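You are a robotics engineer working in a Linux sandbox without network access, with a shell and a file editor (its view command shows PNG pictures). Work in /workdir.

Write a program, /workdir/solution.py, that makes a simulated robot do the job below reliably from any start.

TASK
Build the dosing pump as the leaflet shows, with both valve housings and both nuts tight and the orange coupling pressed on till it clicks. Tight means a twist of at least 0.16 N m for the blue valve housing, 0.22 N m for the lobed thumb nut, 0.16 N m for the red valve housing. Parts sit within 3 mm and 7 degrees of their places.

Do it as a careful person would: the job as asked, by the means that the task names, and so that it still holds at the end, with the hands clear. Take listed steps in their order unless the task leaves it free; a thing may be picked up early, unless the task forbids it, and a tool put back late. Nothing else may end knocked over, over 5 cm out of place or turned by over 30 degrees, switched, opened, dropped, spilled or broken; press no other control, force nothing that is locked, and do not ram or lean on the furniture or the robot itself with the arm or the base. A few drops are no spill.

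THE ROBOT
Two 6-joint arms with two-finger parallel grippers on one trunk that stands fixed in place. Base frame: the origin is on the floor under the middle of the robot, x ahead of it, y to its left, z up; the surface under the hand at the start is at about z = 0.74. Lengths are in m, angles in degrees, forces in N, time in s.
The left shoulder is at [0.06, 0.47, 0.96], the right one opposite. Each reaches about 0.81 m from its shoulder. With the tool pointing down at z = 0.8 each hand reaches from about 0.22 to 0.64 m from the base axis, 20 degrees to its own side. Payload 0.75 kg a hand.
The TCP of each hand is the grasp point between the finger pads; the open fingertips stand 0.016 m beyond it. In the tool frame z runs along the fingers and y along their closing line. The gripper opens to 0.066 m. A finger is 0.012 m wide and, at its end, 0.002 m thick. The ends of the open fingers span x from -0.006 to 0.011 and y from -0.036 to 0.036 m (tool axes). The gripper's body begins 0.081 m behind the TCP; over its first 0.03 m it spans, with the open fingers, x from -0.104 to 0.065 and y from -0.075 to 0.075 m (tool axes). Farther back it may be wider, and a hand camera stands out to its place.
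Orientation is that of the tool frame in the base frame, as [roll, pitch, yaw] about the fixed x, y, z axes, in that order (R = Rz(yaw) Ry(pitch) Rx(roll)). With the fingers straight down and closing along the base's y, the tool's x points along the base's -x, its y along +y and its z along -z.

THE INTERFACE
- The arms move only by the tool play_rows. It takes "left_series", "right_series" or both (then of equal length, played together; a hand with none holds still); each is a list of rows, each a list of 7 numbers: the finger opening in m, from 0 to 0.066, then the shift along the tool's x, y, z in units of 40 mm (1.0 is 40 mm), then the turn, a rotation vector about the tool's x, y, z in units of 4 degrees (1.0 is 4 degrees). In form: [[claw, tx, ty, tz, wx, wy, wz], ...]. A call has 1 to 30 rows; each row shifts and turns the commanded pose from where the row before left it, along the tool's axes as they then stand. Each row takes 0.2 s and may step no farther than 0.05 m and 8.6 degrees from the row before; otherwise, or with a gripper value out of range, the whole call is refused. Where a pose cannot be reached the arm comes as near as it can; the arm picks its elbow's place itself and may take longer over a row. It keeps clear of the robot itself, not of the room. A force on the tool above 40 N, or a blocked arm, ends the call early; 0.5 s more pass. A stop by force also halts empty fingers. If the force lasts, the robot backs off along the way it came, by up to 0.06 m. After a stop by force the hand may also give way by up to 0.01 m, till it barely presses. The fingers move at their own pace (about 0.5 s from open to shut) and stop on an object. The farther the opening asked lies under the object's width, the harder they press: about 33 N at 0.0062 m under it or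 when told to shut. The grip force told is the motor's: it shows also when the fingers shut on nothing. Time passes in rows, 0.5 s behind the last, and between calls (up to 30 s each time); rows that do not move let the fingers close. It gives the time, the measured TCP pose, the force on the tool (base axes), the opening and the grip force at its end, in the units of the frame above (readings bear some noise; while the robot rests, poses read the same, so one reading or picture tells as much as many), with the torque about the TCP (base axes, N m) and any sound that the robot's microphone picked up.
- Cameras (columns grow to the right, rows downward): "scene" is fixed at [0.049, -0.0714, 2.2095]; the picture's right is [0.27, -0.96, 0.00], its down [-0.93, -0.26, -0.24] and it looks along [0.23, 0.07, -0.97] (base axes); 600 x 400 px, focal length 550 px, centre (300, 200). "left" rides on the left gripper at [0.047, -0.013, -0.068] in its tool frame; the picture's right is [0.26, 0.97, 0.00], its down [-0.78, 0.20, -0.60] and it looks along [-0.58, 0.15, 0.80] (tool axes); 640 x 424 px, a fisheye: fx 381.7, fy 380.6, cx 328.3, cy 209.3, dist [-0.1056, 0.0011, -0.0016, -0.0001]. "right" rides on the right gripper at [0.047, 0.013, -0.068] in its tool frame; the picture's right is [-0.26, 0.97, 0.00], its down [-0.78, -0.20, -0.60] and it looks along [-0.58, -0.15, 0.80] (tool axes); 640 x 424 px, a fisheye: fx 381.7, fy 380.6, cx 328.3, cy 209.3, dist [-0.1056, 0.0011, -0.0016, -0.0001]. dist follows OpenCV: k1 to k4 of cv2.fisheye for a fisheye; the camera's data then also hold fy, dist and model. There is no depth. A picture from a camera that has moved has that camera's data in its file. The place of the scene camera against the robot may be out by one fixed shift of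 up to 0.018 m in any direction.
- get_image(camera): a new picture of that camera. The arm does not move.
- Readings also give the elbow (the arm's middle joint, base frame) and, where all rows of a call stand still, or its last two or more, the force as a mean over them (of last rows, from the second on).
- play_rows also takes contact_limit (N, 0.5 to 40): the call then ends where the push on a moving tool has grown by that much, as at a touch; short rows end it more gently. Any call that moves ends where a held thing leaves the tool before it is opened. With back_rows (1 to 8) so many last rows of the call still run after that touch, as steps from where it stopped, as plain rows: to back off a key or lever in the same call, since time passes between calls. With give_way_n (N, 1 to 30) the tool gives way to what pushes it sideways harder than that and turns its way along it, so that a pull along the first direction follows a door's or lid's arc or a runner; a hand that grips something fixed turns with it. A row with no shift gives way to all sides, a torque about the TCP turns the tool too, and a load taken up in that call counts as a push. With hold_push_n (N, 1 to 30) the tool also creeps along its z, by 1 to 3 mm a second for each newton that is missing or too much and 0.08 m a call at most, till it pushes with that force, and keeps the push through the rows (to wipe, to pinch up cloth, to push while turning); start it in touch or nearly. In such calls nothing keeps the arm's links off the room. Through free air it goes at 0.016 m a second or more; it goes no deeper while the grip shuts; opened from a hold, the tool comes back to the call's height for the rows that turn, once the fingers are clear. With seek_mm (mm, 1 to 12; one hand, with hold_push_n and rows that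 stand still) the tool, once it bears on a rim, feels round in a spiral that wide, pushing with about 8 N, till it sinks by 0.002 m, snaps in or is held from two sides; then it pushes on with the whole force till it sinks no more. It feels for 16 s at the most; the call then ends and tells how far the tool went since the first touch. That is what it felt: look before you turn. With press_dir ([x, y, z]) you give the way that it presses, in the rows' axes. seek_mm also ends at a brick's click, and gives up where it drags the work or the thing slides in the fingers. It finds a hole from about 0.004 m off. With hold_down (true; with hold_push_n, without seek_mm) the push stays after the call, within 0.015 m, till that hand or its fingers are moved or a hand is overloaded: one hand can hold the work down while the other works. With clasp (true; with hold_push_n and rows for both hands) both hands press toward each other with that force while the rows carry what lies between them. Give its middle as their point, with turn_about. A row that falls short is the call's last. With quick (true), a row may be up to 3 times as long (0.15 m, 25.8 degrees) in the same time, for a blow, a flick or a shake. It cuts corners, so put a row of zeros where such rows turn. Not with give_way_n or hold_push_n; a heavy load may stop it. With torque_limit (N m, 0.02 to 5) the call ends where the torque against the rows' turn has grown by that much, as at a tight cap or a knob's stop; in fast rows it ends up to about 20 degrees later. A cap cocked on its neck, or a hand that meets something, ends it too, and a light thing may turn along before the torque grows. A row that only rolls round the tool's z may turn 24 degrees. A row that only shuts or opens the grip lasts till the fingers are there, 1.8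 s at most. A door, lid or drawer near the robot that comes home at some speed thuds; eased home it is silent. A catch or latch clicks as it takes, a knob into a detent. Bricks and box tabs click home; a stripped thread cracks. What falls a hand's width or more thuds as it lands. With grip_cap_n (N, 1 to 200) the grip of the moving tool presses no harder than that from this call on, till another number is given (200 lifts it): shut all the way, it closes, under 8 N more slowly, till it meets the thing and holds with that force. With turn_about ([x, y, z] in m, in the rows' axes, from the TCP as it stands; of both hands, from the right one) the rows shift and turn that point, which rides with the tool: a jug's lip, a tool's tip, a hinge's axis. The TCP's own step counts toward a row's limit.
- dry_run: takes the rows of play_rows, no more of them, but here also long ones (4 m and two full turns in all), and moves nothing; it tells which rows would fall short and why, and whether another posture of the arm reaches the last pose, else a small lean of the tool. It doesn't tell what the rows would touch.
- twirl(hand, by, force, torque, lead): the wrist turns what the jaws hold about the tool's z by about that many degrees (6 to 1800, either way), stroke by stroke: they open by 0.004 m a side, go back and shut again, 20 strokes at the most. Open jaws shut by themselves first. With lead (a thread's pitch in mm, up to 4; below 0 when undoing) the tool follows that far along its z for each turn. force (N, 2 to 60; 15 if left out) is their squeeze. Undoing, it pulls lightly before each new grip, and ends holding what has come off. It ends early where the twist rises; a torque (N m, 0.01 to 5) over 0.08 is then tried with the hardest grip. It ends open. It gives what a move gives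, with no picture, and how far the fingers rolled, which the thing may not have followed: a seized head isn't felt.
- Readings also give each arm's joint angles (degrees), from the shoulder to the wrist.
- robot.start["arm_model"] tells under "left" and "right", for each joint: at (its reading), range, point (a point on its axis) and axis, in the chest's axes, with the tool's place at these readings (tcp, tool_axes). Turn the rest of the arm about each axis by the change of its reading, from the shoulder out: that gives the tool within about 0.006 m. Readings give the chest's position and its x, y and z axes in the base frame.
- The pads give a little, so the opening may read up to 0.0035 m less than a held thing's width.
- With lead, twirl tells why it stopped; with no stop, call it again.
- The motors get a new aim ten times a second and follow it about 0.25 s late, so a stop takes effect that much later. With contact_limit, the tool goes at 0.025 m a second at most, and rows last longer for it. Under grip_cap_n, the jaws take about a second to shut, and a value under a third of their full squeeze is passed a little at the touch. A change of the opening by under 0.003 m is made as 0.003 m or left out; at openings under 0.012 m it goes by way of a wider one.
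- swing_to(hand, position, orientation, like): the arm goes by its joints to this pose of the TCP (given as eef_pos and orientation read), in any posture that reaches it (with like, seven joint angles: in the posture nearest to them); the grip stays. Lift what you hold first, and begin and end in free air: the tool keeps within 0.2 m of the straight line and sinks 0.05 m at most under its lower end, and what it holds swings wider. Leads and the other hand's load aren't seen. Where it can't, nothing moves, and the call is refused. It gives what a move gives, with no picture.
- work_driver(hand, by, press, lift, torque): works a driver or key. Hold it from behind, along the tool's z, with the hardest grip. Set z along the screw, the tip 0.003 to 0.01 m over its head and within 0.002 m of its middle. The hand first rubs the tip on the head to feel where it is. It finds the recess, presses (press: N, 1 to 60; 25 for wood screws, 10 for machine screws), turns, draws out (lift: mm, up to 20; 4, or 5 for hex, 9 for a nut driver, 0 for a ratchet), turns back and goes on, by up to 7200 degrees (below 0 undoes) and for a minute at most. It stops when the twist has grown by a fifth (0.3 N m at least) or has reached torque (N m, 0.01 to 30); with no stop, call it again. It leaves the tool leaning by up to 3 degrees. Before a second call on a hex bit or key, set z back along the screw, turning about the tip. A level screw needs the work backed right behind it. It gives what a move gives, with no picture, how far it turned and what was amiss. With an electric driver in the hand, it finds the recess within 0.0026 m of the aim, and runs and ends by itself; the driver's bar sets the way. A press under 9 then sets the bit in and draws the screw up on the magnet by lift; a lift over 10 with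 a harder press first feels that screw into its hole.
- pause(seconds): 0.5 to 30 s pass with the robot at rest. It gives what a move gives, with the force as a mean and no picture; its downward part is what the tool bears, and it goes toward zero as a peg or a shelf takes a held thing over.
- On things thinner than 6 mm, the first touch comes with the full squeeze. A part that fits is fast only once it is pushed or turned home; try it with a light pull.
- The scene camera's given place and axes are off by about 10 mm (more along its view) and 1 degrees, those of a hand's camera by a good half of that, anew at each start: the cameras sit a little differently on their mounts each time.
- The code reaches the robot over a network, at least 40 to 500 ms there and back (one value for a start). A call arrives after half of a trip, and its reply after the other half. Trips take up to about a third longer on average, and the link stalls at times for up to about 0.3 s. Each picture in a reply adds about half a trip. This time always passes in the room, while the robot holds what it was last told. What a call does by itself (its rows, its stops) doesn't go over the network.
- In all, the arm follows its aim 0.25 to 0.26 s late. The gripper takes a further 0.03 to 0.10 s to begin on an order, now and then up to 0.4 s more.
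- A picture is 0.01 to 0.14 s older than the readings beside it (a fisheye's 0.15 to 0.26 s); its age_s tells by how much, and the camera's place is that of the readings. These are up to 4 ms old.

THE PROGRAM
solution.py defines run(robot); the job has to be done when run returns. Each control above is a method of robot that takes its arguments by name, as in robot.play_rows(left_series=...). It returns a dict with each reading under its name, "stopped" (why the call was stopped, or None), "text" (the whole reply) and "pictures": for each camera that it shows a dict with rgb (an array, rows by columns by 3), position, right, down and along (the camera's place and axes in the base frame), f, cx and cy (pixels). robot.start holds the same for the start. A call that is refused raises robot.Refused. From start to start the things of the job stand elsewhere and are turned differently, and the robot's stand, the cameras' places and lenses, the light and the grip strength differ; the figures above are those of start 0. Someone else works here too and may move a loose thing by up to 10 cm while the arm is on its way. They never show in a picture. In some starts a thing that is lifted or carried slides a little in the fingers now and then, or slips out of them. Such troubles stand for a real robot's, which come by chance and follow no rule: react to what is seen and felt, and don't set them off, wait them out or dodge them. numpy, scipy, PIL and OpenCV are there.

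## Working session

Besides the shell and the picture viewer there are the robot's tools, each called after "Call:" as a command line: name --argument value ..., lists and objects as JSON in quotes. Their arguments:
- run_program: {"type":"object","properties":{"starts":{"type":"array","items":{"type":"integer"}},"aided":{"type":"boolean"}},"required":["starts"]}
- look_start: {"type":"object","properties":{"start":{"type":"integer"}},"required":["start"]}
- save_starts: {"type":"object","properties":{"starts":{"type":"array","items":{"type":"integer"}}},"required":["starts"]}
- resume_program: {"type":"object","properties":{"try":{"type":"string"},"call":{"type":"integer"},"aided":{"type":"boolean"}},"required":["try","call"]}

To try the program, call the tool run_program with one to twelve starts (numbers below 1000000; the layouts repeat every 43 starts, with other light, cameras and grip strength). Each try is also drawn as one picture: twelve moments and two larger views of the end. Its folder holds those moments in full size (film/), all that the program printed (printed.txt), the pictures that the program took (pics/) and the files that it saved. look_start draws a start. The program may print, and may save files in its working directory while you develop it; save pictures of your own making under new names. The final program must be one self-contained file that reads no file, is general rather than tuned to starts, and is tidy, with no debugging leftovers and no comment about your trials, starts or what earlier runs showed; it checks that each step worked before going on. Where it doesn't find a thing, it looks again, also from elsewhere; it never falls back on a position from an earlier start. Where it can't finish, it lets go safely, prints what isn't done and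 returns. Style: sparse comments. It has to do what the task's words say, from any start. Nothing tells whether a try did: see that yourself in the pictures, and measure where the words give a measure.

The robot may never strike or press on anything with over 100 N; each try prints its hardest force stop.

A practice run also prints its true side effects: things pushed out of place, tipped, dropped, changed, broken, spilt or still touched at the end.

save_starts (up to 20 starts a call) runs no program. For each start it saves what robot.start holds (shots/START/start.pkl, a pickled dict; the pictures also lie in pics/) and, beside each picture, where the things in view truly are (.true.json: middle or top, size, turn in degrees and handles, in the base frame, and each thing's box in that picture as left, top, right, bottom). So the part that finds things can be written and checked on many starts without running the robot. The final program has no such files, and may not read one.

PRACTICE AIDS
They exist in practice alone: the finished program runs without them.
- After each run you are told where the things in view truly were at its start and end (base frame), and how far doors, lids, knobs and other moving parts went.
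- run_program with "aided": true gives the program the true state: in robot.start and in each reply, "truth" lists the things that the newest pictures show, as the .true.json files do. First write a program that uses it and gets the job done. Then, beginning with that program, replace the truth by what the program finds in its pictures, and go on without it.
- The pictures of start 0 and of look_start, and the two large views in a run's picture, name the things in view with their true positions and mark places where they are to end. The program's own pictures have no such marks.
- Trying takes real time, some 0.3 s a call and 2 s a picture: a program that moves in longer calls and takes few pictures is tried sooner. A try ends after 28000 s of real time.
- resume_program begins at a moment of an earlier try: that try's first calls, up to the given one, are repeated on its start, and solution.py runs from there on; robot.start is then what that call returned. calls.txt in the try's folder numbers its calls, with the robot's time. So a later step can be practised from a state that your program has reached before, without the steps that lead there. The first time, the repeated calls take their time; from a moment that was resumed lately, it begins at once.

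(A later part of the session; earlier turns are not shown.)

```bash
cd /workdir && wc -l src/*.py && cat src/a_geometry.py src/b_*.py
```

```text
  109 src/a_geometry.py
  148 src/b_shapes.py
  269 src/c_vision.py
  294 src/d_arm.py
  229 src/e_find.py
  127 src/f_room.py
  202 src/g_plan.py
  601 src/h_job.py
 1979 total
"""Builds the dosing pump. Lengths are in mm and angles in radians, except in the robot's calls."""
from functools import cached_property
from itertools import product

import cv2
import numpy as np
from scipy import ndimage
from scipy.optimize import linear_sum_assignment
from scipy.spatial.transform import Rotation

TABLE = 740.0
DEG = np.pi / 180
UP = np.array([0.0, 0.0, 1.0])


class Trouble(Exception):
    """A step that did not work out."""


# ---------------------------------------------------------------- geometry

def frame(p=(0, 0, 0), R=np.eye(3)):
    T = np.eye(4)
    T[:3, :3], T[:3, 3] = R, p
    return T


def inv(T):
    return frame(-T[:3, :3].T @ T[:3, 3], T[:3, :3].T)


def apply(T, P):
    return np.asarray(P) @ T[:3, :3].T + T[:3, 3]


def rot_z(a):
    c, s = np.cos(a), np.sin(a)
    return np.array([[c, -s, 0], [s, c, 0], [0, 0, 1]])


def rot_y(a):
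    c, s = np.cos(a), np.sin(a)
    return np.array([[c, 0, s], [0, 1, 0], [-s, 0, c]])


def rot(v):
    return cv2.Rodrigues(np.array(v, float))[0]


def rotvec(R):
    return Rotation.from_matrix(R).as_rotvec()


def nudged(T, x):
    """T shifted by x[:3] and turned by x[3:] about its own origin, both in the outer axes."""
    return frame(T[:3, 3] + x[:3], rot(x[3:]) @ T[:3, :3])


def shifted(T, d):
    return frame(T[:3, 3] + d, T[:3, :3])


def swung(T, centre, angle):
    """T turned about the upright through centre."""
    return frame(centre, rot_z(angle)) @ frame(-centre) @ T


def gap(A, B):
    """The nudge that takes A to B."""
    return np.r_[B[:3, 3] - A[:3, 3], rotvec(B[:3, :3] @ A[:3, :3].T)]


def front(items):
    return items[0]


def length(v):
    return np.linalg.norm(v, axis=-1)


def unit(v):
    return v / (length(v)[..., None] + 1e-12)


def cross(a, b):
    return a[..., [1, 2, 0]] * b[..., [2, 0, 1]] - a[..., [2, 0, 1]] * b[..., [1, 2, 0]]


def wrap(a):
    return (a + np.pi) % (2 * np.pi) - np.pi


def lean(T):
    return np.arccos(np.clip(T[2, 2], -1, 1))


def heading(v):
    return np.arctan2(v[1], v[0])


def pointing(azimuth, tilt):
    """Tool axes: fingers down, tilted toward the azimuth, closing level, the camera behind."""
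    return rot_z(azimuth) @ rot_y(np.pi - tilt)


def spread(shift, turn):
    return np.r_[np.ones(3) * shift, np.ones(3) * turn * DEG]


# ---------------------------------------------------------------- shapes

def ring(r, y=0.0, lobes=0.0, n=40):
    a = np.arange(n) * 2 * np.pi / n
    r = r + lobes * np.cos(5 * a)
    return np.c_[r * np.cos(a), y + r * np.sin(a)]


def oblong(x, y):
    return np.array([[x, y], [-x, y], [-x, -y], [x, -y]], float)


def at_height(poly, z):
    return np.c_[poly, np.full(len(poly), float(z))]


class Prism:
    def __init__(self, poly, z0, z1, bevel=0.3):
        self.poly, self.z0, self.z1, self.bevel = poly, z0, z1, bevel
        along = unit(np.roll(poly, -1, 0) - poly)
        self.normal = np.c_[along[:, 1], -along[:, 0]]
        self.offset = (self.normal * poly).sum(1)
        self.outward = unit(self.normal + np.roll(self.normal, 1, 0))
        self.corners = np.vstack([at_height(poly, z0), at_height(poly, z1)])

    def edges(self, eye):
        front = self.normal @ eye[:2] > self.offset
        out = []
        for z, bevel, whole in ((self.z0 + 0.3, 0.3, eye[2] < self.z0), (self.z1 - self.bevel, self.bevel, eye[2] > self.z1)):
            p = at_height(self.poly - bevel * self.outward, z)
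            out.append(np.stack([p, np.roll(p, -1, 0)], 1)[front | whole])
        if self.z1 - self.z0 < 4.5:
            return out[1:]
        limb = self.poly[front != np.roll(front, 1)]
        return out + [np.stack([at_height(limb, self.z0 + 1), at_height(limb, self.z1 - 1)], 1)]

    def hides(self, eye, P, margin):
        normal = np.vstack([at_height(self.normal, 0), UP, -UP])
        room = np.r_[self.offset, self.z1, -self.z0] + margin - P @ normal.T
        rate = (eye - P) @ normal.T
        t = room / np.where(abs(rate) < 1e-9, 1e-9, rate)
        return np.where(rate < 0, t, 0).max(1).clip(0) < np.where(rate >= 0, t, 1).min(1).clip(None, 1)


class Shape:
    """Upright prisms, with the rims of holes and other marks as closed lines."""

    def __init__(self, prisms, marks=(), ball=0.0):
        self.prisms, self.marks, self.ball = prisms, list(marks), ball
        self.corners = np.vstack([p.corners for p in prisms])
        self.height = self.corners[:, 2].max()
        self.radius = length(self.corners[:, :2]).max()
        self.area = cv2.contourArea(cv2.convexHull(np.float32(self.corners @ rot_y(0.5)[:2].T)))

    def edges(self, eye):
        if self.ball:
            d = eye - self.ball * UP
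            rim = at_height(ring(self.ball), 0) @ (rot_z(heading(d)) @ rot_y(np.arccos(unit(d)[2]))).T
            rim += self.ball * UP
            return np.stack([rim, np.roll(rim, -1, 0)], 1)
        out = [e for p in self.prisms for e in p.edges(eye)]
        return np.vstack(out + [np.stack([m, np.roll(m, -1, 0)], 1) for m in self.marks])

    def hides(self, eye, P, margin):
        return np.any([p.hides(eye, P, margin) for p in self.prisms], 0)

    def outline(self, eye, step):
        """Points and directions along the edges that show from the eye."""
        P, along = sample(self.edges(eye), step)
        if self.ball:
            return P, along
        seen = ~self.hides(eye, P + 1.5 * unit(eye - P), -0.3)
        return P[seen], along[seen]


def sample(edges, step):
    d = edges[:, 1] - edges[:, 0]
    size = length(d)
    end = np.cumsum(size)
    s = np.arange(step / 2, end[-1], step)
    i = np.searchsorted(end, s)
    return edges[i, 1] - d[i] * ((end[i] - s) / size[i])[:, None], unit(d[i])


def turned(*steps, bore=0.0):
    """A round shape from its steps (radius, bottom, top, bevel)."""
    prisms = [Prism(ring(r), *rest) for r, *rest in steps]
    return Shape(prisms, [at_height(ring(bore), prisms[-1].z1)] if bore else [])


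def label(y):
    return np.array([[-30.1, y + s * 18.3, z] for s, z in ((1, 5.3), (1, 24), (-1, 24), (-1, 5.3))])


PORT_Y, ROD_Y, DECK, PORT_TOP, BOSS_TOP, ROD_TOP = 102.4, 48.1, 27.0, 40.3, 42.0, 149.3

SHAPES = {
    'base': Shape([Prism(oblong(30, 128.3), 3.5, DECK), Prism(ring(16.7), DECK, BOSS_TOP, 1)]
                  + [Prism(ring(15.8, s * PORT_Y), DECK, PORT_TOP, 1) for s in (1, -1)]
                  + [Prism(ring(3.8, s * ROD_Y, n=16), DECK, ROD_TOP, 1) for s in (1, -1)],
                  [at_height(ring(5.5), BOSS_TOP), label(104.8), label(-104.8)]),
    'seat': turned((12.2, 0, 16.2), (8.6, 15.8, 20.4)),
    'ball': Shape([Prism(ring(5), 0, 16), Prism(ring(7.7), 4, 12)], ball=7.9),
    'cage': turned((12.1, 0, 23.3), bore=4.2),
    'blue': turned((20.9, 0, 44.7), (17.6, 47, 50.4)),
    'red': turned((20.9, 0, 44.7), (17.6, 47, 50.4), (5, 50.4, 68)),
    'seal': turned((22.5, 0, 7.5, 0.4), bore=17.2),
    'barrel': turned((21.5, 0, 74.5), bore=17.7),
    'piston': turned((16.7, 0, 19), (5.8, 19, 119.5), (4.2, 119.5, 131)),
    'gland': turned((16.5, 0, 7.7), (21.8, 7.7, 15.7), (11.8, 15.7, 34.2), bore=6.2),
    'yoke': Shape([Prism(oblong(21.2, 64.2), 0, 10)],
                  [at_height(ring(r, y), 10) for r, y in ((12.4, 0), (4.5, ROD_Y), (4.5, -ROD_Y))]),
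    'spacer': turned((10.1, 0, 11.3), bore=4.6),
    'nut': Shape([Prism(ring(8.6), 0, 12.5), Prism(ring(15.3, lobes=1.4), 12.5, 24, 0.5)]),
    'sleeve': turned((11, 0, 22.2), bore=6.4),
    'coupling': turned((11, 0, 12), (6.9, 12, 18.2), (11, 18.2, 26.3, 1)),
}

# A finger in tool axes, with y counted outward from its tip, as two convex pieces.
FINGER = [np.array([[x, y, z] for z, xs, ys in piece for x in xs for y in ys], float) for piece in (
    ((16, (-1, 10), (0, 1.5)), (-42, (-26, 21), (3, 21))),
    ((-42, (-26, 21), (3, 21)), (-50, (-31, 27), (3.5, 23)), (-62, (-33, 27), (4, 25)), (-80, (-26, 20), (5, 25))))]


def on_finger(P, side, opening):
    return (P + [0, opening / 2, 0]) * [1, side, 1]


class Body:
    def __init__(self, kind, pose, shape=None):
        self.kind, self.pose, self.shape = kind, pose, shape or SHAPES[kind]
        self.turned, self.tight, self.tried = 0.0, False, []

    @property
    def middle(self):
        return apply(self.pose, self.shape.height / 2 * UP)


def joined(base, parts):
    """One shape for the base and the parts that stand on it."""
    prisms, marks = list(base.shape.prisms), list(base.shape.marks)
    for part in parts:
        p = apply(inv(base.pose), part.pose[:3, 3])
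        prisms += [Prism(q.poly + p[:2], q.z0 + p[2], q.z1 + p[2], q.bevel) for q in part.shape.prisms]
        marks += [mark + p for mark in part.shape.marks]
    return Shape(prisms, marks)
```

```bash
cd /workdir && cat src/g_plan.py
```

```text
# ---------------------------------------------------------------- planning

SCREWED = ('blue', 'red', 'nut')
TILTS = np.arange(7) * 7.2 * DEG
AZIMUTHS = np.arange(-180, 180, 12) * DEG
SEAL_WALL, TIP = 19.9, np.array([4.5, 0, 16])
# kind: width where it is gripped, height of the pads above its foot, squeeze in N
GRIPS = {'seat': (24.4, 13.5, 25), 'ball': (16, 9, 12), 'cage': (24.2, 15, 16), 'blue': (41.5, 33, 25),
         'red': (41.5, 33, 25), 'seal': (5.3, 4, 15), 'barrel': (43, 58, 18), 'piston': (11.7, 102, 30),
         'gland': (23.6, 25, 25), 'yoke': (42.4, 5, 30), 'spacer': (20.2, 5.5, 22), 'nut': (33.6, 18, 25),
         'sleeve': (22, 12, 20), 'coupling': (22, 11, 33)}


def is_lying(pose):
    return abs(pose[2, 2]) < 0.5


def plain(body):
    """The thing's pose, less the turn of a nut's lobes."""
    return frame(body.pose[:3, 3]) if body.kind == 'nut' and lean(body.pose) < 0.5 else body.pose


def pad(kind, pitch=0.0):
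    """The middle of the grip in the tool's axes; for what is screwed it lies on the wrist's axis."""
    if kind == 'seal':
        return np.array([7.0, 0, 14])
    if abs(pitch) > 45 * DEG:
        return np.array([4.0, 0, 10])
    return np.array([0.5 if kind in SCREWED else 4.0, 0, 12])


def gripping(kind, pitch, aside=0.0):
    """The tool's pose in a thing's own axes, with the fingers pitched against its axis."""
    axes, middle = pointing(0, pitch), pad(kind, pitch)
    tip = max((axes @ (middle - corner))[2] for corner in ((10, 0, 16), (-1, 0, 16)))
    return frame(np.array([0, aside, max(GRIPS[kind][1], 2 + tip)]) - axes @ middle, axes)


def grasp_pose(body, azimuth, tilt):
    return frame(body.pose[:3, 3], rot_z(azimuth)) @ gripping(body.kind, tilt)


def grips_of(kind):
    """The pitches and offsets with which a thing may be gripped."""
    pitches = np.arange(-25, 25) * 7.2 * DEG
    return list(product(pitches, (SEAL_WALL, -SEAL_WALL) if kind == 'seal' else (0,)))


def hover(kind, pose):
    """How far above the grasp the fingertips are well clear of the thing."""
    shape, height = SHAPES[kind], max(GRIPS[kind][1], 6)
    return 26 + (shape.radius if is_lying(pose) else shape.height - height if pose[2, 2] > 0 else height)


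def pose_cost(arm, T, room, points, rise):
    """How awkward it is to come down onto T from so far above."""
    if T[2, 2] > -0.35 or abs(T[2, 1]) > 0.45:
        return np.inf
    low = arm.solve(T)
    high = None if low is None else arm.solve(shifted(T, rise * UP))
    if high is None or apply(T, points)[:, 2].min() < TABLE + 1.5:
        return np.inf
    kept = room.clearance(T, points)
    if kept < 3:
        return np.inf
    both = np.array([low, high]) / DEG
    tight = (np.maximum(45 - both[:, 2].min(), 0) / 12) ** 2 + (np.maximum(28 - both[:, 4].min(), 0) / 9) ** 2
    tight += (np.maximum(both[:, 4].max() - 108, 0) / 9) ** 2 + (np.maximum(abs(both[0, 5]) - 130, 0) / 25) ** 2
    return 22 / kept + tight + (abs(both[:, 3]).max() / 55) ** 2 + abs(both[0, 5]) / 250


class Site:
    """A pose in which a thing is taken or set down; lift is how far above it the way is clear of all."""

    def __init__(self, kind, pose, room, lift=None, shunned=()):
        self.kind, self.pose, self.room, self.shunned, self.on_base = kind, pose, room, shunned, lift is not None
        self.rise = lift + 22 if self.on_base else hover(kind, pose)
        self.points = hand_points(min(GRIPS[kind][0] + (8 if self.on_base else 20), OPEN))
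        self.tables = {}

    def best(self, arm, grip):
        """The cost and the best way round, for a tool that lies at grip in the thing's axes."""
        spins = np.array([-0.5, 0.5]) * np.pi if self.kind == 'yoke' else AZIMUTHS
        if self.kind == 'yoke':
            spins = spins + np.pi * (abs(grip[1, 1]) < 0.5) / 2
        tools = [self.pose @ frame(R=rot_z(spin)) @ grip for spin in spins]
        costs = np.array([pose_cost(arm, T, self.room, self.points, self.rise) for T in tools])
        for other, axes in self.shunned:
            costs += [3 * (other is arm and length(rotvec(T[:3, :3] @ axes.T)) < 0.6) for T in tools]
        if self.on_base and self.kind in SCREWED:
            ahead = np.array([np.roll(costs, k) for k in range(12)])
            costs = ahead[:5].max(0) + 0.25 * (np.maximum.accumulate(ahead) > 12).sum(0)
        T = tools[costs.argmin()]
        return costs.min() + (np.arccos(-T[2, 2]) / (40 * DEG)) ** 2 + (T[2, 1] / 0.3) ** 2, spins[costs.argmin()]

    def table(self, arm):
        """The cost and the best way round for each grip."""
        if arm not in self.tables:
            self.tables[arm] = np.array([self.best(arm, gripping(self.kind, *grip)) for grip in grips_of(self.kind)])
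        return self.tables[arm]

    def ease(self, arms, enough):
        """The cost of the best grip, or of the first that is good enough."""
        least = np.inf
        for grip, arm in product(sorted(grips_of(self.kind), key=lambda grip: abs(grip[0] - 0.2)), arms):
            least = min(least, self.best(arm, gripping(self.kind, *grip))[0])
            if least < enough:
                break
        return least


class Move:
    """The best arm and grip to bring a thing from one site to another."""

    def __init__(self, arms, start, site):
        costs = np.array([start.table(arm)[:, 0] + (1.5 if site.on_base else 1) * site.table(arm)[:, 0] for arm in arms])
        a, k = np.unravel_index(costs.argmin(), costs.shape)
        self.cost, self.arm, self.site = costs[a, k], arms[a], site
        pitch, aside = grips_of(site.kind)[k]
        self.grip = frame(R=rot_z(start.table(self.arm)[k, 1])) @ gripping(site.kind, pitch, aside)
        self.pad = pad(site.kind, pitch)


def free_spots(room, body, toward):
    """Open places on the bench that suit both the arm near the thing and the way on toward a point."""
    space = cv2.distanceTransform(np.uint8(room.maps[0] == TABLE), cv2.DIST_L2, 5) * CELL - body.shape.radius
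    P = np.mgrid[230:640:8, -420:421:8].reshape(2, -1).T.astype(float)
    P = P[space[cell(P)] > 16]
    cost = 60 / np.minimum(space[cell(P)], 60) + length(P - toward[:2]) / 400
    for p in (body.middle, toward):
        cost += (np.maximum(length(P - [60, np.copysign(470, p[1])]) - 470, 0) / 70) ** 2
    spots = []
    for p in P[np.argsort(cost)]:
        if all(length(p - other) > 60 for other in spots):
            spots.append(p)
            yield p


def first_move(arms, body, start, goal, room, direct=True):
    """The first of the moves that bring a thing to the goal, by way of open places in the room if need be."""
    best = Move(arms, start, goal)
    if direct and best.cost < 14:
        return best
    spots = [p for _, p in zip(range(5), free_spots(room, body, goal.pose[:3, 3]))]
    yaws = np.arange(0, 180, 45 if body.kind == 'yoke' else 180) * DEG
    options, onward = [best] * direct, {goal: 0}
    for poses in ([standing(p, yaw) for p in spots for yaw in yaws],
                  [lying(body.kind, p, yaw * DEG) for p in spots[:3] for yaw in range(0, 360, 45)]):
        sites = [Site(body.kind, pose, room) for pose in poses]
        for site in sites + sites:
            onward[site] = min(Move(arms, site, to).cost * (1 if to is goal else 0.5) + cost + 5
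                               for to, cost in onward.items() if to is not site)
        for site in sites:
            options.append(Move(arms, start, site))
            options[-1].cost = options[-1].cost / 2 + onward[site]
        if min((move.cost for move in options), default=np.inf) < 27 or lean(body.pose) < 0.5:
            break
    return min((move for move in options if move.cost < np.inf), key=lambda move: move.cost, default=None)


def turnable(arm, body, tilt, room, azimuths):
    points = hand_points(GRIPS[body.kind][0] + 9)
    return np.array([pose_cost(arm, grasp_pose(body, a, tilt), room, points, 20) < 12 for a in azimuths])


def first_stroke(arm, body, room):
    """How far the hand can turn the thing on from the grip it has."""
    free = turnable(arm, body, arm.tilt, room, arm.azimuth - np.arange(5, 200, 5) * DEG)
    return max(np.cumprod(free).sum(), 6) * 5 * DEG


def best_stroke(arms, body, room):
    """The arm, tilt, first azimuth and angle that turn the thing farthest in one grip."""
    found = []
    for arm in arms:
        around = heading(body.middle - arm.shoulder) + np.arange(120, -121, -5) * DEG
        for tilt in TILTS:
            runs, count = ndimage.label(turnable(arm, body, tilt, room, around))
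            for run in (around[runs == k + 1] for k in range(count)):
                worth = min(len(run), 30 + len(run) / 4) / (1 + (tilt / (22 * DEG)) ** 2)
                found.append((worth, arm, tilt, run[0], run[0] - run[-1]))
    found = [f for f in found if f[4] > 15 * DEG]
    if not found:
        raise Trouble(f'no room to turn the {NAMES[body.kind]}')
    return max(found, key=lambda f: f[0])[1:]


def press_pose(body, azimuth, tilt):
    """The shut fingertips on the thing's top."""
    axes = pointing(azimuth, tilt)
    return frame(apply(body.pose, body.shape.height * UP) - axes @ TIP, axes)


def best_press(arms, body, room):
    points = hand_points(0)
    cost, arm, way = min(((pose_cost(arm, press_pose(body, *way), room, points, 20) + (way[1] / (8 * DEG)) ** 2, arm, way)
                          for arm in arms for way in product(AZIMUTHS, TILTS[:5])), key=lambda c: c[0])
    if cost == np.inf:
        raise Trouble(f'no way to press on the {NAMES[body.kind]}')
    return arm, way
```

```bash
cd /workdir && cat src/h_job.py
```

```text
# ---------------------------------------------------------------- the job

def note(*a):
    pass


def snap(*a):
    pass


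# In the leaflet's order. kind: its places along the base, and the height of its foot where it is let go,
# where the close fit begins, and where it clears all that is below.
PORTS, RODS = (PORT_Y, -PORT_Y), (ROD_Y, -ROD_Y)
STEPS = {'seat': (PORTS, 33, PORT_TOP, PORT_TOP), 'ball': (PORTS, 51, 49.5, 54), 'cage': (PORTS, 49.3, 53.5, 65),
         'blue': ((PORT_Y,), 35, PORT_TOP, 73), 'red': ((-PORT_Y,), 35, PORT_TOP, 73),
         'seal': ((0,), 41.5, 37.5, BOSS_TOP), 'barrel': ((0,), 36, BOSS_TOP, BOSS_TOP),
         'piston': ((0,), BOSS_TOP, 110, 110), 'gland': ((0,), 102.5, 173, 173), 'yoke': ((0,), 118, ROD_TOP, 173),
         'spacer': (RODS, 128, ROD_TOP, ROD_TOP), 'nut': (RODS, 146.3, ROD_TOP, ROD_TOP),
         'sleeve': ((0,), 136.5, 173, 173), 'coupling': ((0,), 166, 173, 173)}
# Where the things end that fall, are screwed or are pressed into place from there.
RESTS = {'ball': 48.1, 'seal': 28, 'blue': 29, 'red': 29, 'nut': 139.3, 'coupling': 161}
FASTENED = SCREWED + ('coupling',)
PITCH = {'blue': 2.0, 'red': 2.0, 'nut': 1.25}
# Twists as the motors read them, with room for their friction.
NEAR_TIGHT, TIGHT = 0.22, {'blue': 0.44, 'red': 0.44, 'nut': 0.5}
# The first nut stops this short of its spacer, or it would tip the yoke.
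FIRST_NUT = 1750 * DEG


def grips(arm, body):
    width = GRIPS[body.kind][0]
    return arm.opening > max(width - 8, 0.4 * width)


def turn_since(arm, azimuth):
    return (azimuth - arm.azimuth + 0.5) % (2 * np.pi) - 0.5


class Bench:
    """What stands where, and the looking that keeps this up to date."""

    def __init__(self, robot):
        self.arms = [Arm(robot, name) for name in ('left', 'right')]
        self.loose, self.fitted, self.base = [], [], None
        self.ground = np.full(CELLS, TABLE, np.float32)
        self.missed = []

    @property
    def bodies(self):
        return self.loose + self.fitted + [self.base] * (self.base is not None)

    def around(self, *without):
        return [b for b in self.bodies if b not in without]

    def room(self, *without):
        return Room(self.ground, self.around(*without))

    def spot(self, y, z):
        return self.base.pose @ frame((0, y, z))

    def go(self, arm, T):
        """Travels to the tool pose T through free air, with the other arm out of the way."""
        for other in self.arms:
            if other is not arm and abs(other.joints - other.home()).max() > 5 * DEG:
                self.travel(other, other.true_at(other.home()))
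        self.travel(arm, T)

    def travel(self, arm, T):
        points = hand_points(arm.opening)
        if arm.held:
            points = np.vstack([points, apply(arm.grasp, arm.held.shape.corners)])
        if not arm.drive(self.room(arm.held).route(arm, T, points), rest=1):
            raise Trouble('the arm was stopped on its way')

    def survey(self):
        """Calibrates both arms and finds the parts, looking again from elsewhere while some are missing."""
        views = []
        for arm in self.arms:
            arm.drive([arm.home()])
        for variant in range(3):
            for arm in self.arms:
                for T in arm.survey_poses(variant):
                    arm.drive([arm.solve(T)], rest=3)
                    views.append(arm.look())
                arm.drive([arm.home()])
            found = calibrate(self.arms, views)
            note('survey', len(found), [(b.kind, round(b.score, 2)) for b in found if b.score < 0.5])
            if len(found) == sum(count for count, _ in STOCK.values()):
                break
        self.ground = clutter(bare_mat(views), found)
        self.loose = [b for b in found if b.kind != 'base']
        self.base = next((b for b in found if b.kind == 'base'), None)
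        if self.base is None:
            raise Trouble('the base is not to be seen')
        for body in self.loose:
            self.refine(views, body)

    def refine(self, views, body):
        """Fits a thing on the bench to its edges; tells how well they agree."""
        views = sorted(views, key=lambda view: -Patch(view, body).weight)[:4]

        def support(pose):
            return np.mean([Sight.of(v, Body(body.kind, pose), 2.5, self.around(body)).support(pose) for v in views])

        def barb(pose):
            p = apply(pose, np.linspace(54, 66, 7)[:, None] * UP)
            return np.mean([1 - v.pick(v.colour['mat'], v.project(p)).mean() for v in views])

        if is_lying(body.pose):
            other = lying(body.kind, apply(body.pose, 25 * UP), heading(-body.pose[:, 2]))
            body.pose = max((body.pose, other), key=barb)
        doubt = FLAT * [0.4, 0.4, 1, 1, 1, 1 if body.kind in ('nut', 'yoke', 'red') else 1e-3]
        spins = np.arange(0, 72, 12) * DEG if body.kind == 'nut' else [0]
        probes = [Body(body.kind, body.pose @ frame(R=rot_z(spin))) for spin in spins]
        for probe in probes:
            fit(views, probe, doubt, self.around(body), (8, 4, 2.5))
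        body.pose = max((probe.pose for probe in probes), key=support)
        return support(body.pose)

    def confirm(self, view, body, span):
        """Fits a thing on the bench to one close picture; tells how well they agree."""
        turns = {'nut': np.arange(-36, 36, 9), 'yoke': np.arange(-6, 7, 2)}.get(body.kind, [0])
        turns = np.arange(-12, 13, 4) if is_lying(body.pose) else np.array(turns)
        doubt = np.array([4, 4, 0.01, 1e-4, 1e-4, 0.2 if len(turns) > 1 else 1e-4])
        support, _, body.pose = match(view, body, self.bodies, doubt, span, turns * DEG)
        return support

    def lose(self, body):
        self.loose.remove(body)
        self.missed.append(body)

    def lookouts(self, near):
        """Arms and poses to search from: first about a point, then all over the bench."""
        arms = sorted(self.arms, key=lambda arm: length(near - arm.shoulder))
        for turn in (0, 60, -60):
            for arm, tilt in product(arms, (0, 15, 30)):
                axes = pointing(heading(near - arm.shoulder) + turn * DEG, tilt * DEG)
                T = frame(np.r_[near[:2], 955] + (70 + 3 * tilt) * unit(axes[:, 0] * [1, 1, 0]), axes)
                if arm.solve(T) is not None:
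                    yield arm, T
                    break
        for variant, arm in product(range(2), arms):
            for T in arm.survey_poses(variant):
                yield arm, T

    def look_for(self, kind, near, known):
        """Searches for a thing that is not where it was thought to be."""
        views = []
        for arm, T in self.lookouts(near):
            if not arm.held:
                arm.asked = OPEN
            try:
                self.go(arm, T)
            except Trouble:
                continue
            views.append(arm.look())
            views[-1].cover(known)
            snap('for', views[-1], known)
            for body in search(views, [kind], known):
                fooled = sum(b.kind == kind and not apart(b, body) for b in self.missed) > 1
                note('  found', kind, len(views), body.middle.round(), 'score %.2f' % body.score, fooled)
                if not fooled and (len(views) > 1 or body.score > 0.6):
                    self.refine(views, body)
                    return body
        raise Trouble(f'no {NAMES[kind]} is to be seen')

    def move_base(self, pose):
        for body in self.fitted:
            body.pose = pose @ inv(self.base.pose) @ body.pose
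        self.base.pose = pose

    def locate(self, view):
        """Follows the base, which may slide; tells whether it shows well enough for that."""
        last = standing(self.base.pose[:3, 3], heading(self.base.pose[:, 0]))
        firm = [b for b in self.fitted if b.kind not in ('ball', 'seal', 'nut', 'coupling')]
        best = match(view, Body('base', last, joined(self.base, firm)), self.around(self.base, *firm),
                     np.array([3, 3, 0.8, 0.002, 0.002, 0.02]), 11, np.arange(-3, 4) * 1.3 * DEG); self.last = [(round(best[0], 2), best[1], 0, 0)]
        note('  base support %.2f n %d' % best[:2], gap(self.base.pose, best[2])[:3].round(1), 'z %.1f yaw %.1f' % (best[2][2, 3] - TABLE, heading(best[2][:, 0]) / DEG))
        if best[0] < 0.42 or best[1] < 60:
            return False
        self.move_base(best[2])
        return True

    def find_base(self, arm, view):
        """Makes sure of the base, from aside where it is hidden; tells whether this view was enough."""
        if self.locate(view):
            return True
        for aside in (80, -80):
            try:
                self.go(arm, shifted(view.tool, aside * view.tool[:3, 1] + 10 * UP))
            except Trouble:
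                continue
            seen = arm.look()
            snap('aside', seen, self.bodies)
            if self.locate(seen):
                return False
        if arm.held:
            raise Trouble('the base is not where it was')
        self.refind_base()
        return False

    def refind_base(self):
        pose = self.look_for('base', self.base.middle, self.loose).pose
        self.move_base(pose if pose[:2, 0] @ self.base.pose[:2, 0] > 0 else pose @ frame(R=rot_z(np.pi)))

    def gauge(self, view, body):
        """How far above its place a fitted thing shows, and how well its edges agree there."""
        found = []
        for rise in (0, 2, -2, 4, 6, 8, 11, 14):
            probe = Body(body.kind, shifted(body.pose, rise * UP))
            doubt = np.array([0.5, 0.5, 1.5, 0.002, 0.002, 0.1])
            sight = fit([view], probe, doubt, self.around(body), (6, 4, 2.5))[0]
            found.append((sight.support(probe.pose) - 0.004 * rise, probe.pose))
        support, pose = max(found, key=lambda f: f[0])
        note('  gauge', body.kind, 'support %.2f' % support, gap(body.pose, pose)[:3].round(1), 'z %.1f' % (pose[2, 3] - self.base.pose[2, 3]), 'own %.2f' % Patch(view, body).own)
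        return pose[2, 3] - body.pose[2, 3], support


class Job(Bench):
    def __init__(self, robot):
        super().__init__(robot)
        self.todo = {kind: list(step[0]) for kind, step in STEPS.items()}

    # Taking and carrying

    def pick(self, move):
        body, arm = move.body, move.arm
        width, _, squeeze = GRIPS[body.kind]
        arm.asked = min(width + 20, OPEN)
        for _ in range(3):
            self.go(arm, shifted(grasp_pose(body, *move.way), hover(body) * UP))
            view, was = arm.look(), body.pose
            support, score = self.refine([view], body), Patch(view, body).score
            note('  look', body.kind, 'support %.2f' % support, 'patch %.2f' % score, gap(was, body.pose)[:2].round(1))
            if support < (0.15 if score > 0.5 else 0.3):
                snap('gone', view, self.bodies)
                self.lose(body)
                raise Trouble(f'the {NAMES[body.kind]} is no longer there')
            if length(gap(was, body.pose)[:2]) < 6:
                break
        body.tried.append((arm, move.way))
        arm.approach(grasp_pose(body, *move.way), pad(body))
        note('  approach', len(arm.trace), arm.trace[-1]); arm.trace = []
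        if length(gap(arm.pose, grasp_pose(body, *move.way))[:3]) > 5:
            raise Trouble(f'the fingers did not get round the {NAMES[body.kind]}')
        arm.grip(0, grip_cap_n=squeeze)
        view, was = arm.look(), body.pose
        support = self.refine([view], body)
        arm.traced = Traced(view, body, self.around(body))
        arm.hold(body, view.tool)
        note('  shut %.1f' % arm.opening, arm.reply[arm.name + '_gripper_force'], 'support %.2f' % support, gap(was, body.pose)[:2].round(1), apply(arm.grasp, [0, 0, GRIPS[body.kind][1]]).round(1))
        snap('shut', view, self.bodies)
        arm.rise(25)
        self.check_hold(arm)

    def check_hold(self, arm):
        """Finds how the held thing sits in the fingers now."""
        view, body = arm.look(), arm.held
        if not grips(arm, body):
            snap('lost', view, self.bodies)
            raise Trouble(f'the {NAMES[body.kind]} is not in the fingers')
        was, found = view.tool @ arm.grasp, []
        hinge = frame(apply(view.tool, pad(body)), rot_z(arm.azimuth))
        for drop, tip, slid in [(0, 0, False), *product((0, 3, -3, 6), (0, -6, 6), [True])]:
            start = nudged(hinge, np.r_[-drop * UP, tip * DEG * hinge[:3, 1]]) @ inv(hinge) @ was
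            probe = Body(body.kind, start, arm.traced)
            doubt = np.array([0.4, 0.3, 3, 0.004, 0.08, 0.004] if slid else [0.2, 0.3, 0.4, 0.003, 0.01, 0.003])
            sight = fit([view], probe, doubt, self.around(body), (7, 4, 2.5), hinge)[0]
            found.append((sight.support(probe.pose) + 0.12 * (not slid), probe.pose))
            if found[0][0] > 0.9:
                break
        support, body.pose = max(found, key=lambda f: f[0])
        d = gap(arm.grasp, inv(view.tool) @ body.pose)
        note('  hold %.1f' % arm.opening, 'n', len(arm.traced.P), 'support %.2f -> %.2f' % (found[0][0] - 0.12, support - 0.12 * (support == found[0][0])), d[:3].round(1), (d[3:] / DEG).round(1), 'est lean %.1f foot' % (lean(body.pose) / DEG), body.pose[:3, 3].round(1))
        if support > found[0][0] or support < 0.6:
            snap('slid', view, self.bodies)
        arm.hold(body, view.tool)
        return view

    def let_go(self, arm, body):
        arm.held = None
        arm.relax()
        arm.grip(GRIPS[body.kind][0] + 9)

    def goal(self, arm, site):
        cost, goal = site.best(arm, arm.held.kind, arm.grasp)
        if cost == np.inf:
            raise Trouble(f'the {NAMES[arm.held.kind]} sits badly in the fingers')
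        return goal

    def set_down(self, arm, site):
        body, goal = arm.held, self.goal(arm, site)
        self.go(arm, shifted(goal, 25 * UP) @ inv(arm.grasp))
        self.check_hold(arm)
        arm.approach(shifted(goal, UP) @ inv(arm.grasp), arm.grasp[:3, 3], 2.5); arm.trace = []
        arm.press(1, rows=2)
        pose = arm.pose @ arm.grasp
        note('  touch', where(self, arm, goal))
        body.pose = standing(pose[:3, 3], heading(pose[:, 0]))
        self.let_go(arm, body)
        arm.rise(hover(body))

    def put_back(self, arm):
        body, room = arm.held, self.room(arm.held)
        for _, p in zip(range(8), free_spots(room, body, body.middle)):
            site = Site(standing(p), 0, room)
            if site.best(arm, body.kind, arm.grasp)[0] < 30:
                return self.set_down(arm, site)
        raise Trouble(f'no room to put the {NAMES[body.kind]} down')

    def foreseen(self, kind, loose, *without):
        """The room as it will be when the things of this kind have been fitted."""
        kinds = list(STEPS)[:list(STEPS).index(kind) + 1]
        built = [Body(k, self.spot(y, STEPS[k][1])) for k in kinds for y in self.todo[k]]
        return Room(self.ground, [b for b in self.around(*without) if loose or b in self.fitted or b.kind not in kinds] + built)

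    def site(self, kind, y, room):
        _, home, _, clear = STEPS[kind]
        return Site(kind, self.spot(y, home), room, clear - home)

    def start(self, body, room):
        return Site(body.kind, plain(body), room, shunned=body.tried)

    def relay(self, body, move):
        note('RELAY', body.kind, move.arm.name, 'cost %.1f' % move.cost, 'at', body.middle.round(), 'to', move.site.pose[:3, 3].round(), 'lean %.0f' % (lean(move.site.pose) / DEG))
        self.pick(body, move)
        self.set_down(move.arm, move.site)
        body.tried = []

    def clear_ahead(self, kind):
        """Moves the parts to open places that would be hard to get at once the pump has grown by this step."""
        kinds = list(STEPS)
        for body in [b for b in self.loose if kinds.index(b.kind) >= kinds.index(kind)]:
            def ease(room):
                return self.start(body, room).ease(self.arms, 9)

            if ease(self.foreseen(body.kind, False, body)) < 13:
                continue
            now = ease(self.room(body))
            if any(ease(self.foreseen(k, False, body)) < now - 1 for k in kinds[kinds.index(kind):kinds.index(body.kind) + 1]):
                continue
            goal = self.site(body.kind, self.todo[body.kind][0], self.room(*self.loose))
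            move = first_move(self.arms, body, self.start(body, self.room(body)), goal, self.foreseen(body.kind, True, body), False)
            if move:
                self.relay(body, move)

    def fetch(self, kind):
        """Picks up a thing of this kind, handing it across the bench if need be; tells the move and its place."""
        places = self.todo[kind]
        for _ in range(5):
            if not any(b.kind == kind for b in self.loose):
                last = [b for b in self.missed if b.kind == kind] or [self.base]
                self.loose.append(self.look_for(kind, last[-1].middle, self.bodies))
            stock = [b for b in self.loose if b.kind == kind]
            starts, sites = [self.start(b, self.room(b)) for b in stock], [self.site(kind, y, self.room()) for y in places]
            cost = np.array([[min(Move(self.arms, start, site).cost, 25) for site in sites] for start in starts])
            i, j = min(zip(*linear_sum_assignment(cost)), key=lambda pair: cost[pair])
            body = stock[i]
            move = first_move(self.arms, body, starts[i], sites[j], self.room(body))
            if move is None:
                raise Trouble(f'no way to bring the {NAMES[kind]} to its place')
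            if move.site is not sites[j]:
                self.relay(body, move)
                continue
            note('MOVE', kind, move.arm.name, 'cost %.1f' % move.cost, 'at', body.middle.round(), 'to', move.site.pose[:3, 3].round())
            self.pick(body, move)
            return move, places[j]
        raise Trouble(f'the {NAMES[kind]} could not be handed across')

    # Fitting

    def insert(self, arm, place):
        """Lowers the held thing into its place on the base."""
        kind = arm.held.kind
        _, home, entry, clear = STEPS[kind]

        def tool_at(z):
            return shifted(self.base.pose @ place, (z - home) * UP) @ inv(arm.grasp)

        top = clear + 16
        self.go(arm, tool_at(top))
        for _ in range(4):
            view, before = self.check_hold(arm), self.base.pose
            if not self.find_base(arm, view) or length(gap(before, self.base.pose)[:2]) > 8:
                self.go(arm, tool_at(top))
                self.check_hold(arm)
            snap(kind, view, self.bodies)
            for z in sorted({clear, entry}, reverse=True):
                if z < top:
                    ok = arm.approach(tool_at(z + 2), arm.grasp[:3, 3], 0.8)
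                    note('  approach', ok, len(arm.trace), where(self, arm, self.base.pose @ place)); arm.trace = []
            if not grips(arm, arm.held):
                raise Trouble(f'the {NAMES[kind]} is not in the fingers')
            if entry < home or self.lower(arm, self.base.pose @ place, entry - home):
                return
            arm.rise(max(entry + 12 - self.level(arm), 12) if kind in SCREWED else 12)
            top = self.level(arm) + 4
        raise Trouble(f'the {NAMES[kind]} does not go in')

    def level(self, arm):
        return (arm.pose @ arm.grasp)[2, 3] - self.base.pose[2, 3]

    def lower(self, arm, goal, depth):
        """Pushes lightly down, and feels for the way in where the thing bears on a rim."""
        def off():
            return gap(goal, arm.pose @ arm.grasp)

        seeks, tolerance = 0, np.clip(depth / 3, 1.6, 2.5)
        while off()[2] > tolerance:
            before = off()[2]
            arm.press(3, rows=int(np.clip(before / 3 + 4, 4, 16)))
            note('  press', where(self, arm, goal))
            if off()[2] > max(tolerance, before - 3):
                if seeks == 2:
                    return False
                arm.press(4, seek_mm=3)
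                note('  seek', where(self, arm, goal))
                seeks, tolerance = seeks + 1, min(0.75 * depth, 2.8)
            if length(off()[:2]) > (4.5 if off()[2] > depth - 4 else 8):
                return False
            if off()[2] <= tolerance:
                view = self.check_hold(arm)
                snap('in', view, self.bodies)
        return True

    def stroke(self, arm, body, angle, near):
        """Turns the gripped thing on, in small steps once it is near tight, and lets go; tells the greatest twist."""
        start, twist, tight = arm.azimuth, 0.0, TIGHT[body.kind]
        if not near:
            options = dict(hold_push_n=3, press_dir=arm.down()) if body.turned < 400 * DEG else {}
            done = arm.swing(body.middle, -angle, rest=2, torque_limit=0.25, **options)
            twist = arm.moment[2] if done else max(arm.moment[2], 0.25)
            note('  stroke %.0f' % (turn_since(arm, start) / DEG), arm.force, arm.moment, '%.1f' % arm.opening)
        if near or twist > NEAR_TIGHT:
            arm.grip(0, grip_cap_n=200)
            twist, slack = 0.0, 0
            while twist < tight and turn_since(arm, start) < angle - 3 * DEG and slack < 8:
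                arm.swing(body.middle, -5 * DEG, rest=2)
                twist, slack = max(twist, arm.moment[2]), (slack + 1) * (arm.moment[2] < 0.15)
                note('  tighten %.1f' % (turn_since(arm, start) / DEG), arm.force, arm.moment, '%.1f' % arm.opening)
            twist *= slack < 8
        body.turned += turn_since(arm, start)
        height = max(STEPS[body.kind][1] - PITCH[body.kind] * body.turned / (2 * np.pi), RESTS[body.kind])
        body.pose = frame(np.r_[body.pose[:2, 3], self.base.pose[2, 3] + height], body.pose[:3, :3])
        self.let_go(arm, body)
        return twist

    def screw(self, body, most=np.inf, near=False):
        """Turns a thing that sits on its thread until it is tight, or has had the most turn that it is to get."""
        width, _, squeeze = GRIPS[body.kind]
        arm, tilt, start, angle = best_stroke(self.arms, body, self.room(body))
        note('  strokes', arm.name, tilt / DEG, start / DEG, angle / DEG)
        arm.asked = width + 9
        self.go(arm, shifted(grasp_pose(body, start, tilt), hover(body) * UP))
        body.tight, limit = False, min(most, body.turned + 3200 * DEG)
        while body.turned < limit - 20 * DEG:
            view = arm.look()
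            self.locate(view)
            snap('tw', view, self.bodies)
            arm.approach(grasp_pose(body, start, tilt), pad(body), 1.4); note('  approach', len(arm.trace), arm.trace[-1]); arm.trace = []
            arm.grip(0, grip_cap_n=squeeze)
            if not grips(arm, body):
                self.unfit(body)
                raise Trouble(f'the {NAMES[body.kind]} has come off')
            twist = self.stroke(arm, body, min(angle, limit - body.turned), near)
            near, body.tight = twist > NEAR_TIGHT, twist >= TIGHT[body.kind]
            if body.tight:
                break
            arm.swing(body.middle, turn_since(arm, start))
        note('  tight', body.tight, 'after %.0f' % (body.turned / DEG))
        arm.rise(hover(body))
        self.inspect(arm, body)
        if not body.tight and limit < most:
            raise Trouble(f'the {NAMES[body.kind]} does not get tight')

    def fasten(self, kind):
        """Clicks the coupling on, or tightens; the nuts in turn, until neither gives any more."""
        bodies = [b for b in self.fitted if b.kind == kind]
        if kind == 'coupling':
            return self.click(bodies[0])
        if kind == 'nut' and bodies[0].turned < FIRST_NUT - 30 * DEG and not bodies[0].tight:
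            self.screw(bodies[0], FIRST_NUT)
        for k in range(6 * (not self.todo[kind])):
            body = bodies[-1 - k % len(bodies)]
            before = body.turned
            self.screw(body, near=body.tight)
            if len(bodies) == 1 or (k > 0 and body.turned - before < 90 * DEG):
                return

    def click(self, body):
        arm, way = best_press(self.arms, body, self.room(body))
        note('  click', arm.name, np.array(way) / DEG)
        self.go(arm, shifted(press_pose(body, *way), 18 * UP))
        view = arm.look()
        self.locate(view)
        arm.grip(0, grip_cap_n=200)
        arm.approach(shifted(press_pose(body, *way), 1.5 * UP), TIP, 0.8); arm.trace = []
        start = apply(arm.pose, TIP)
        for force in (5, 8, 12, 16, 20, 24, 28, 31, 34, 37, 37, 48, 60):
            done = arm.bear(force, TIP)
            note('  click', force, (apply(arm.pose, TIP) - start).round(1), arm.force, (arm.lag / DEG))
            body.tight = 'click' in arm.reply['text']
            if body.tight or not done or length(apply(arm.pose, TIP) - start) > 11:
                break
        arm.command([arm.joints])
        arm.rise(20)
        arm.grip(OPEN)
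        if not body.tight:
            raise Trouble('the coupling does not click')
        body.pose = self.spot(0, RESTS['coupling'])
        self.inspect(arm, body)

    def inspect(self, arm, body):
        view = arm.look()
        self.locate(view)
        self.gauge(view, body)
        snap('done', view, self.bodies)

    def unfit(self, body):
        self.fitted.remove(body)
        self.missed.append(body)
        self.todo[body.kind].append(min(STEPS[body.kind][0], key=lambda y: length(self.spot(y, 0)[:3, 3] - body.middle)))

    def install(self, kind):
        move, y = self.fetch(kind)
        arm, body = move.arm, move.body
        place = inv(self.base.pose) @ self.goal(arm, move.site)
        self.insert(arm, place)
        self.loose.remove(body)
        self.fitted.append(body)
        self.todo[kind].remove(y)
        body.pose, arm.held = self.base.pose @ place, None
        if kind in SCREWED:
            self.stroke(arm, body, first_stroke(arm, body, self.room(body)), False)
        else:
            self.let_go(arm, body)
        if kind in ('ball', 'seal'):
            body.pose = self.spot(y, RESTS[kind])
        arm.rise(hover(body))
        self.inspect(arm, body)

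    def recover(self):
        """Frees the hands after a step has failed; what they still hold goes back on the bench."""
        for arm in self.arms:
            body = arm.held
            if body:
                arm.grip(0, rows=4)
                body.pose = arm.pose @ arm.grasp
                if grips(arm, body):
                    self.put_back(arm)
                else:
                    arm.held = None
                    self.lose(body)
            if arm.asked == 0:
                arm.relax()
                arm.grip(arm.opening + 9)
                arm.rise(30)

    def unfinished(self, kind):
        return bool(self.todo[kind]) or (kind in FASTENED and not all(b.tight for b in self.fitted if b.kind == kind))

    def build(self):
        for kind in STEPS:
            failures = 0
            while self.unfinished(kind):
                try:
                    self.recover()
                    if self.todo[kind]:
                        self.install(kind)
                    if kind in FASTENED:
                        self.fasten(kind)
                except Trouble as trouble:
                    note('TROUBLE', trouble)
                    failures += 1
                    if failures > 4 or 'to be seen' in str(trouble):
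                        raise
            stage(self, kind)

    def withdraw(self):
        try:
            self.recover()
        except Trouble as trouble:
            print(f'While clearing up: {trouble}.')
        for arm in self.arms:
            try:
                self.travel(arm, arm.true_at(arm.home()))
            except Trouble:
                arm.rise(80)


def main(job):
    try:
        if job.base is None:
            job.survey()
            stage(job, 'survey')
        job.build()
        print('The pump is built.')
    except Trouble as trouble:
        print(f'Stopped: {trouble}. Not done:', ', '.join(NAMES[kind] for kind in STEPS if job.unfinished(kind)))
    finally:
        job.withdraw()
```

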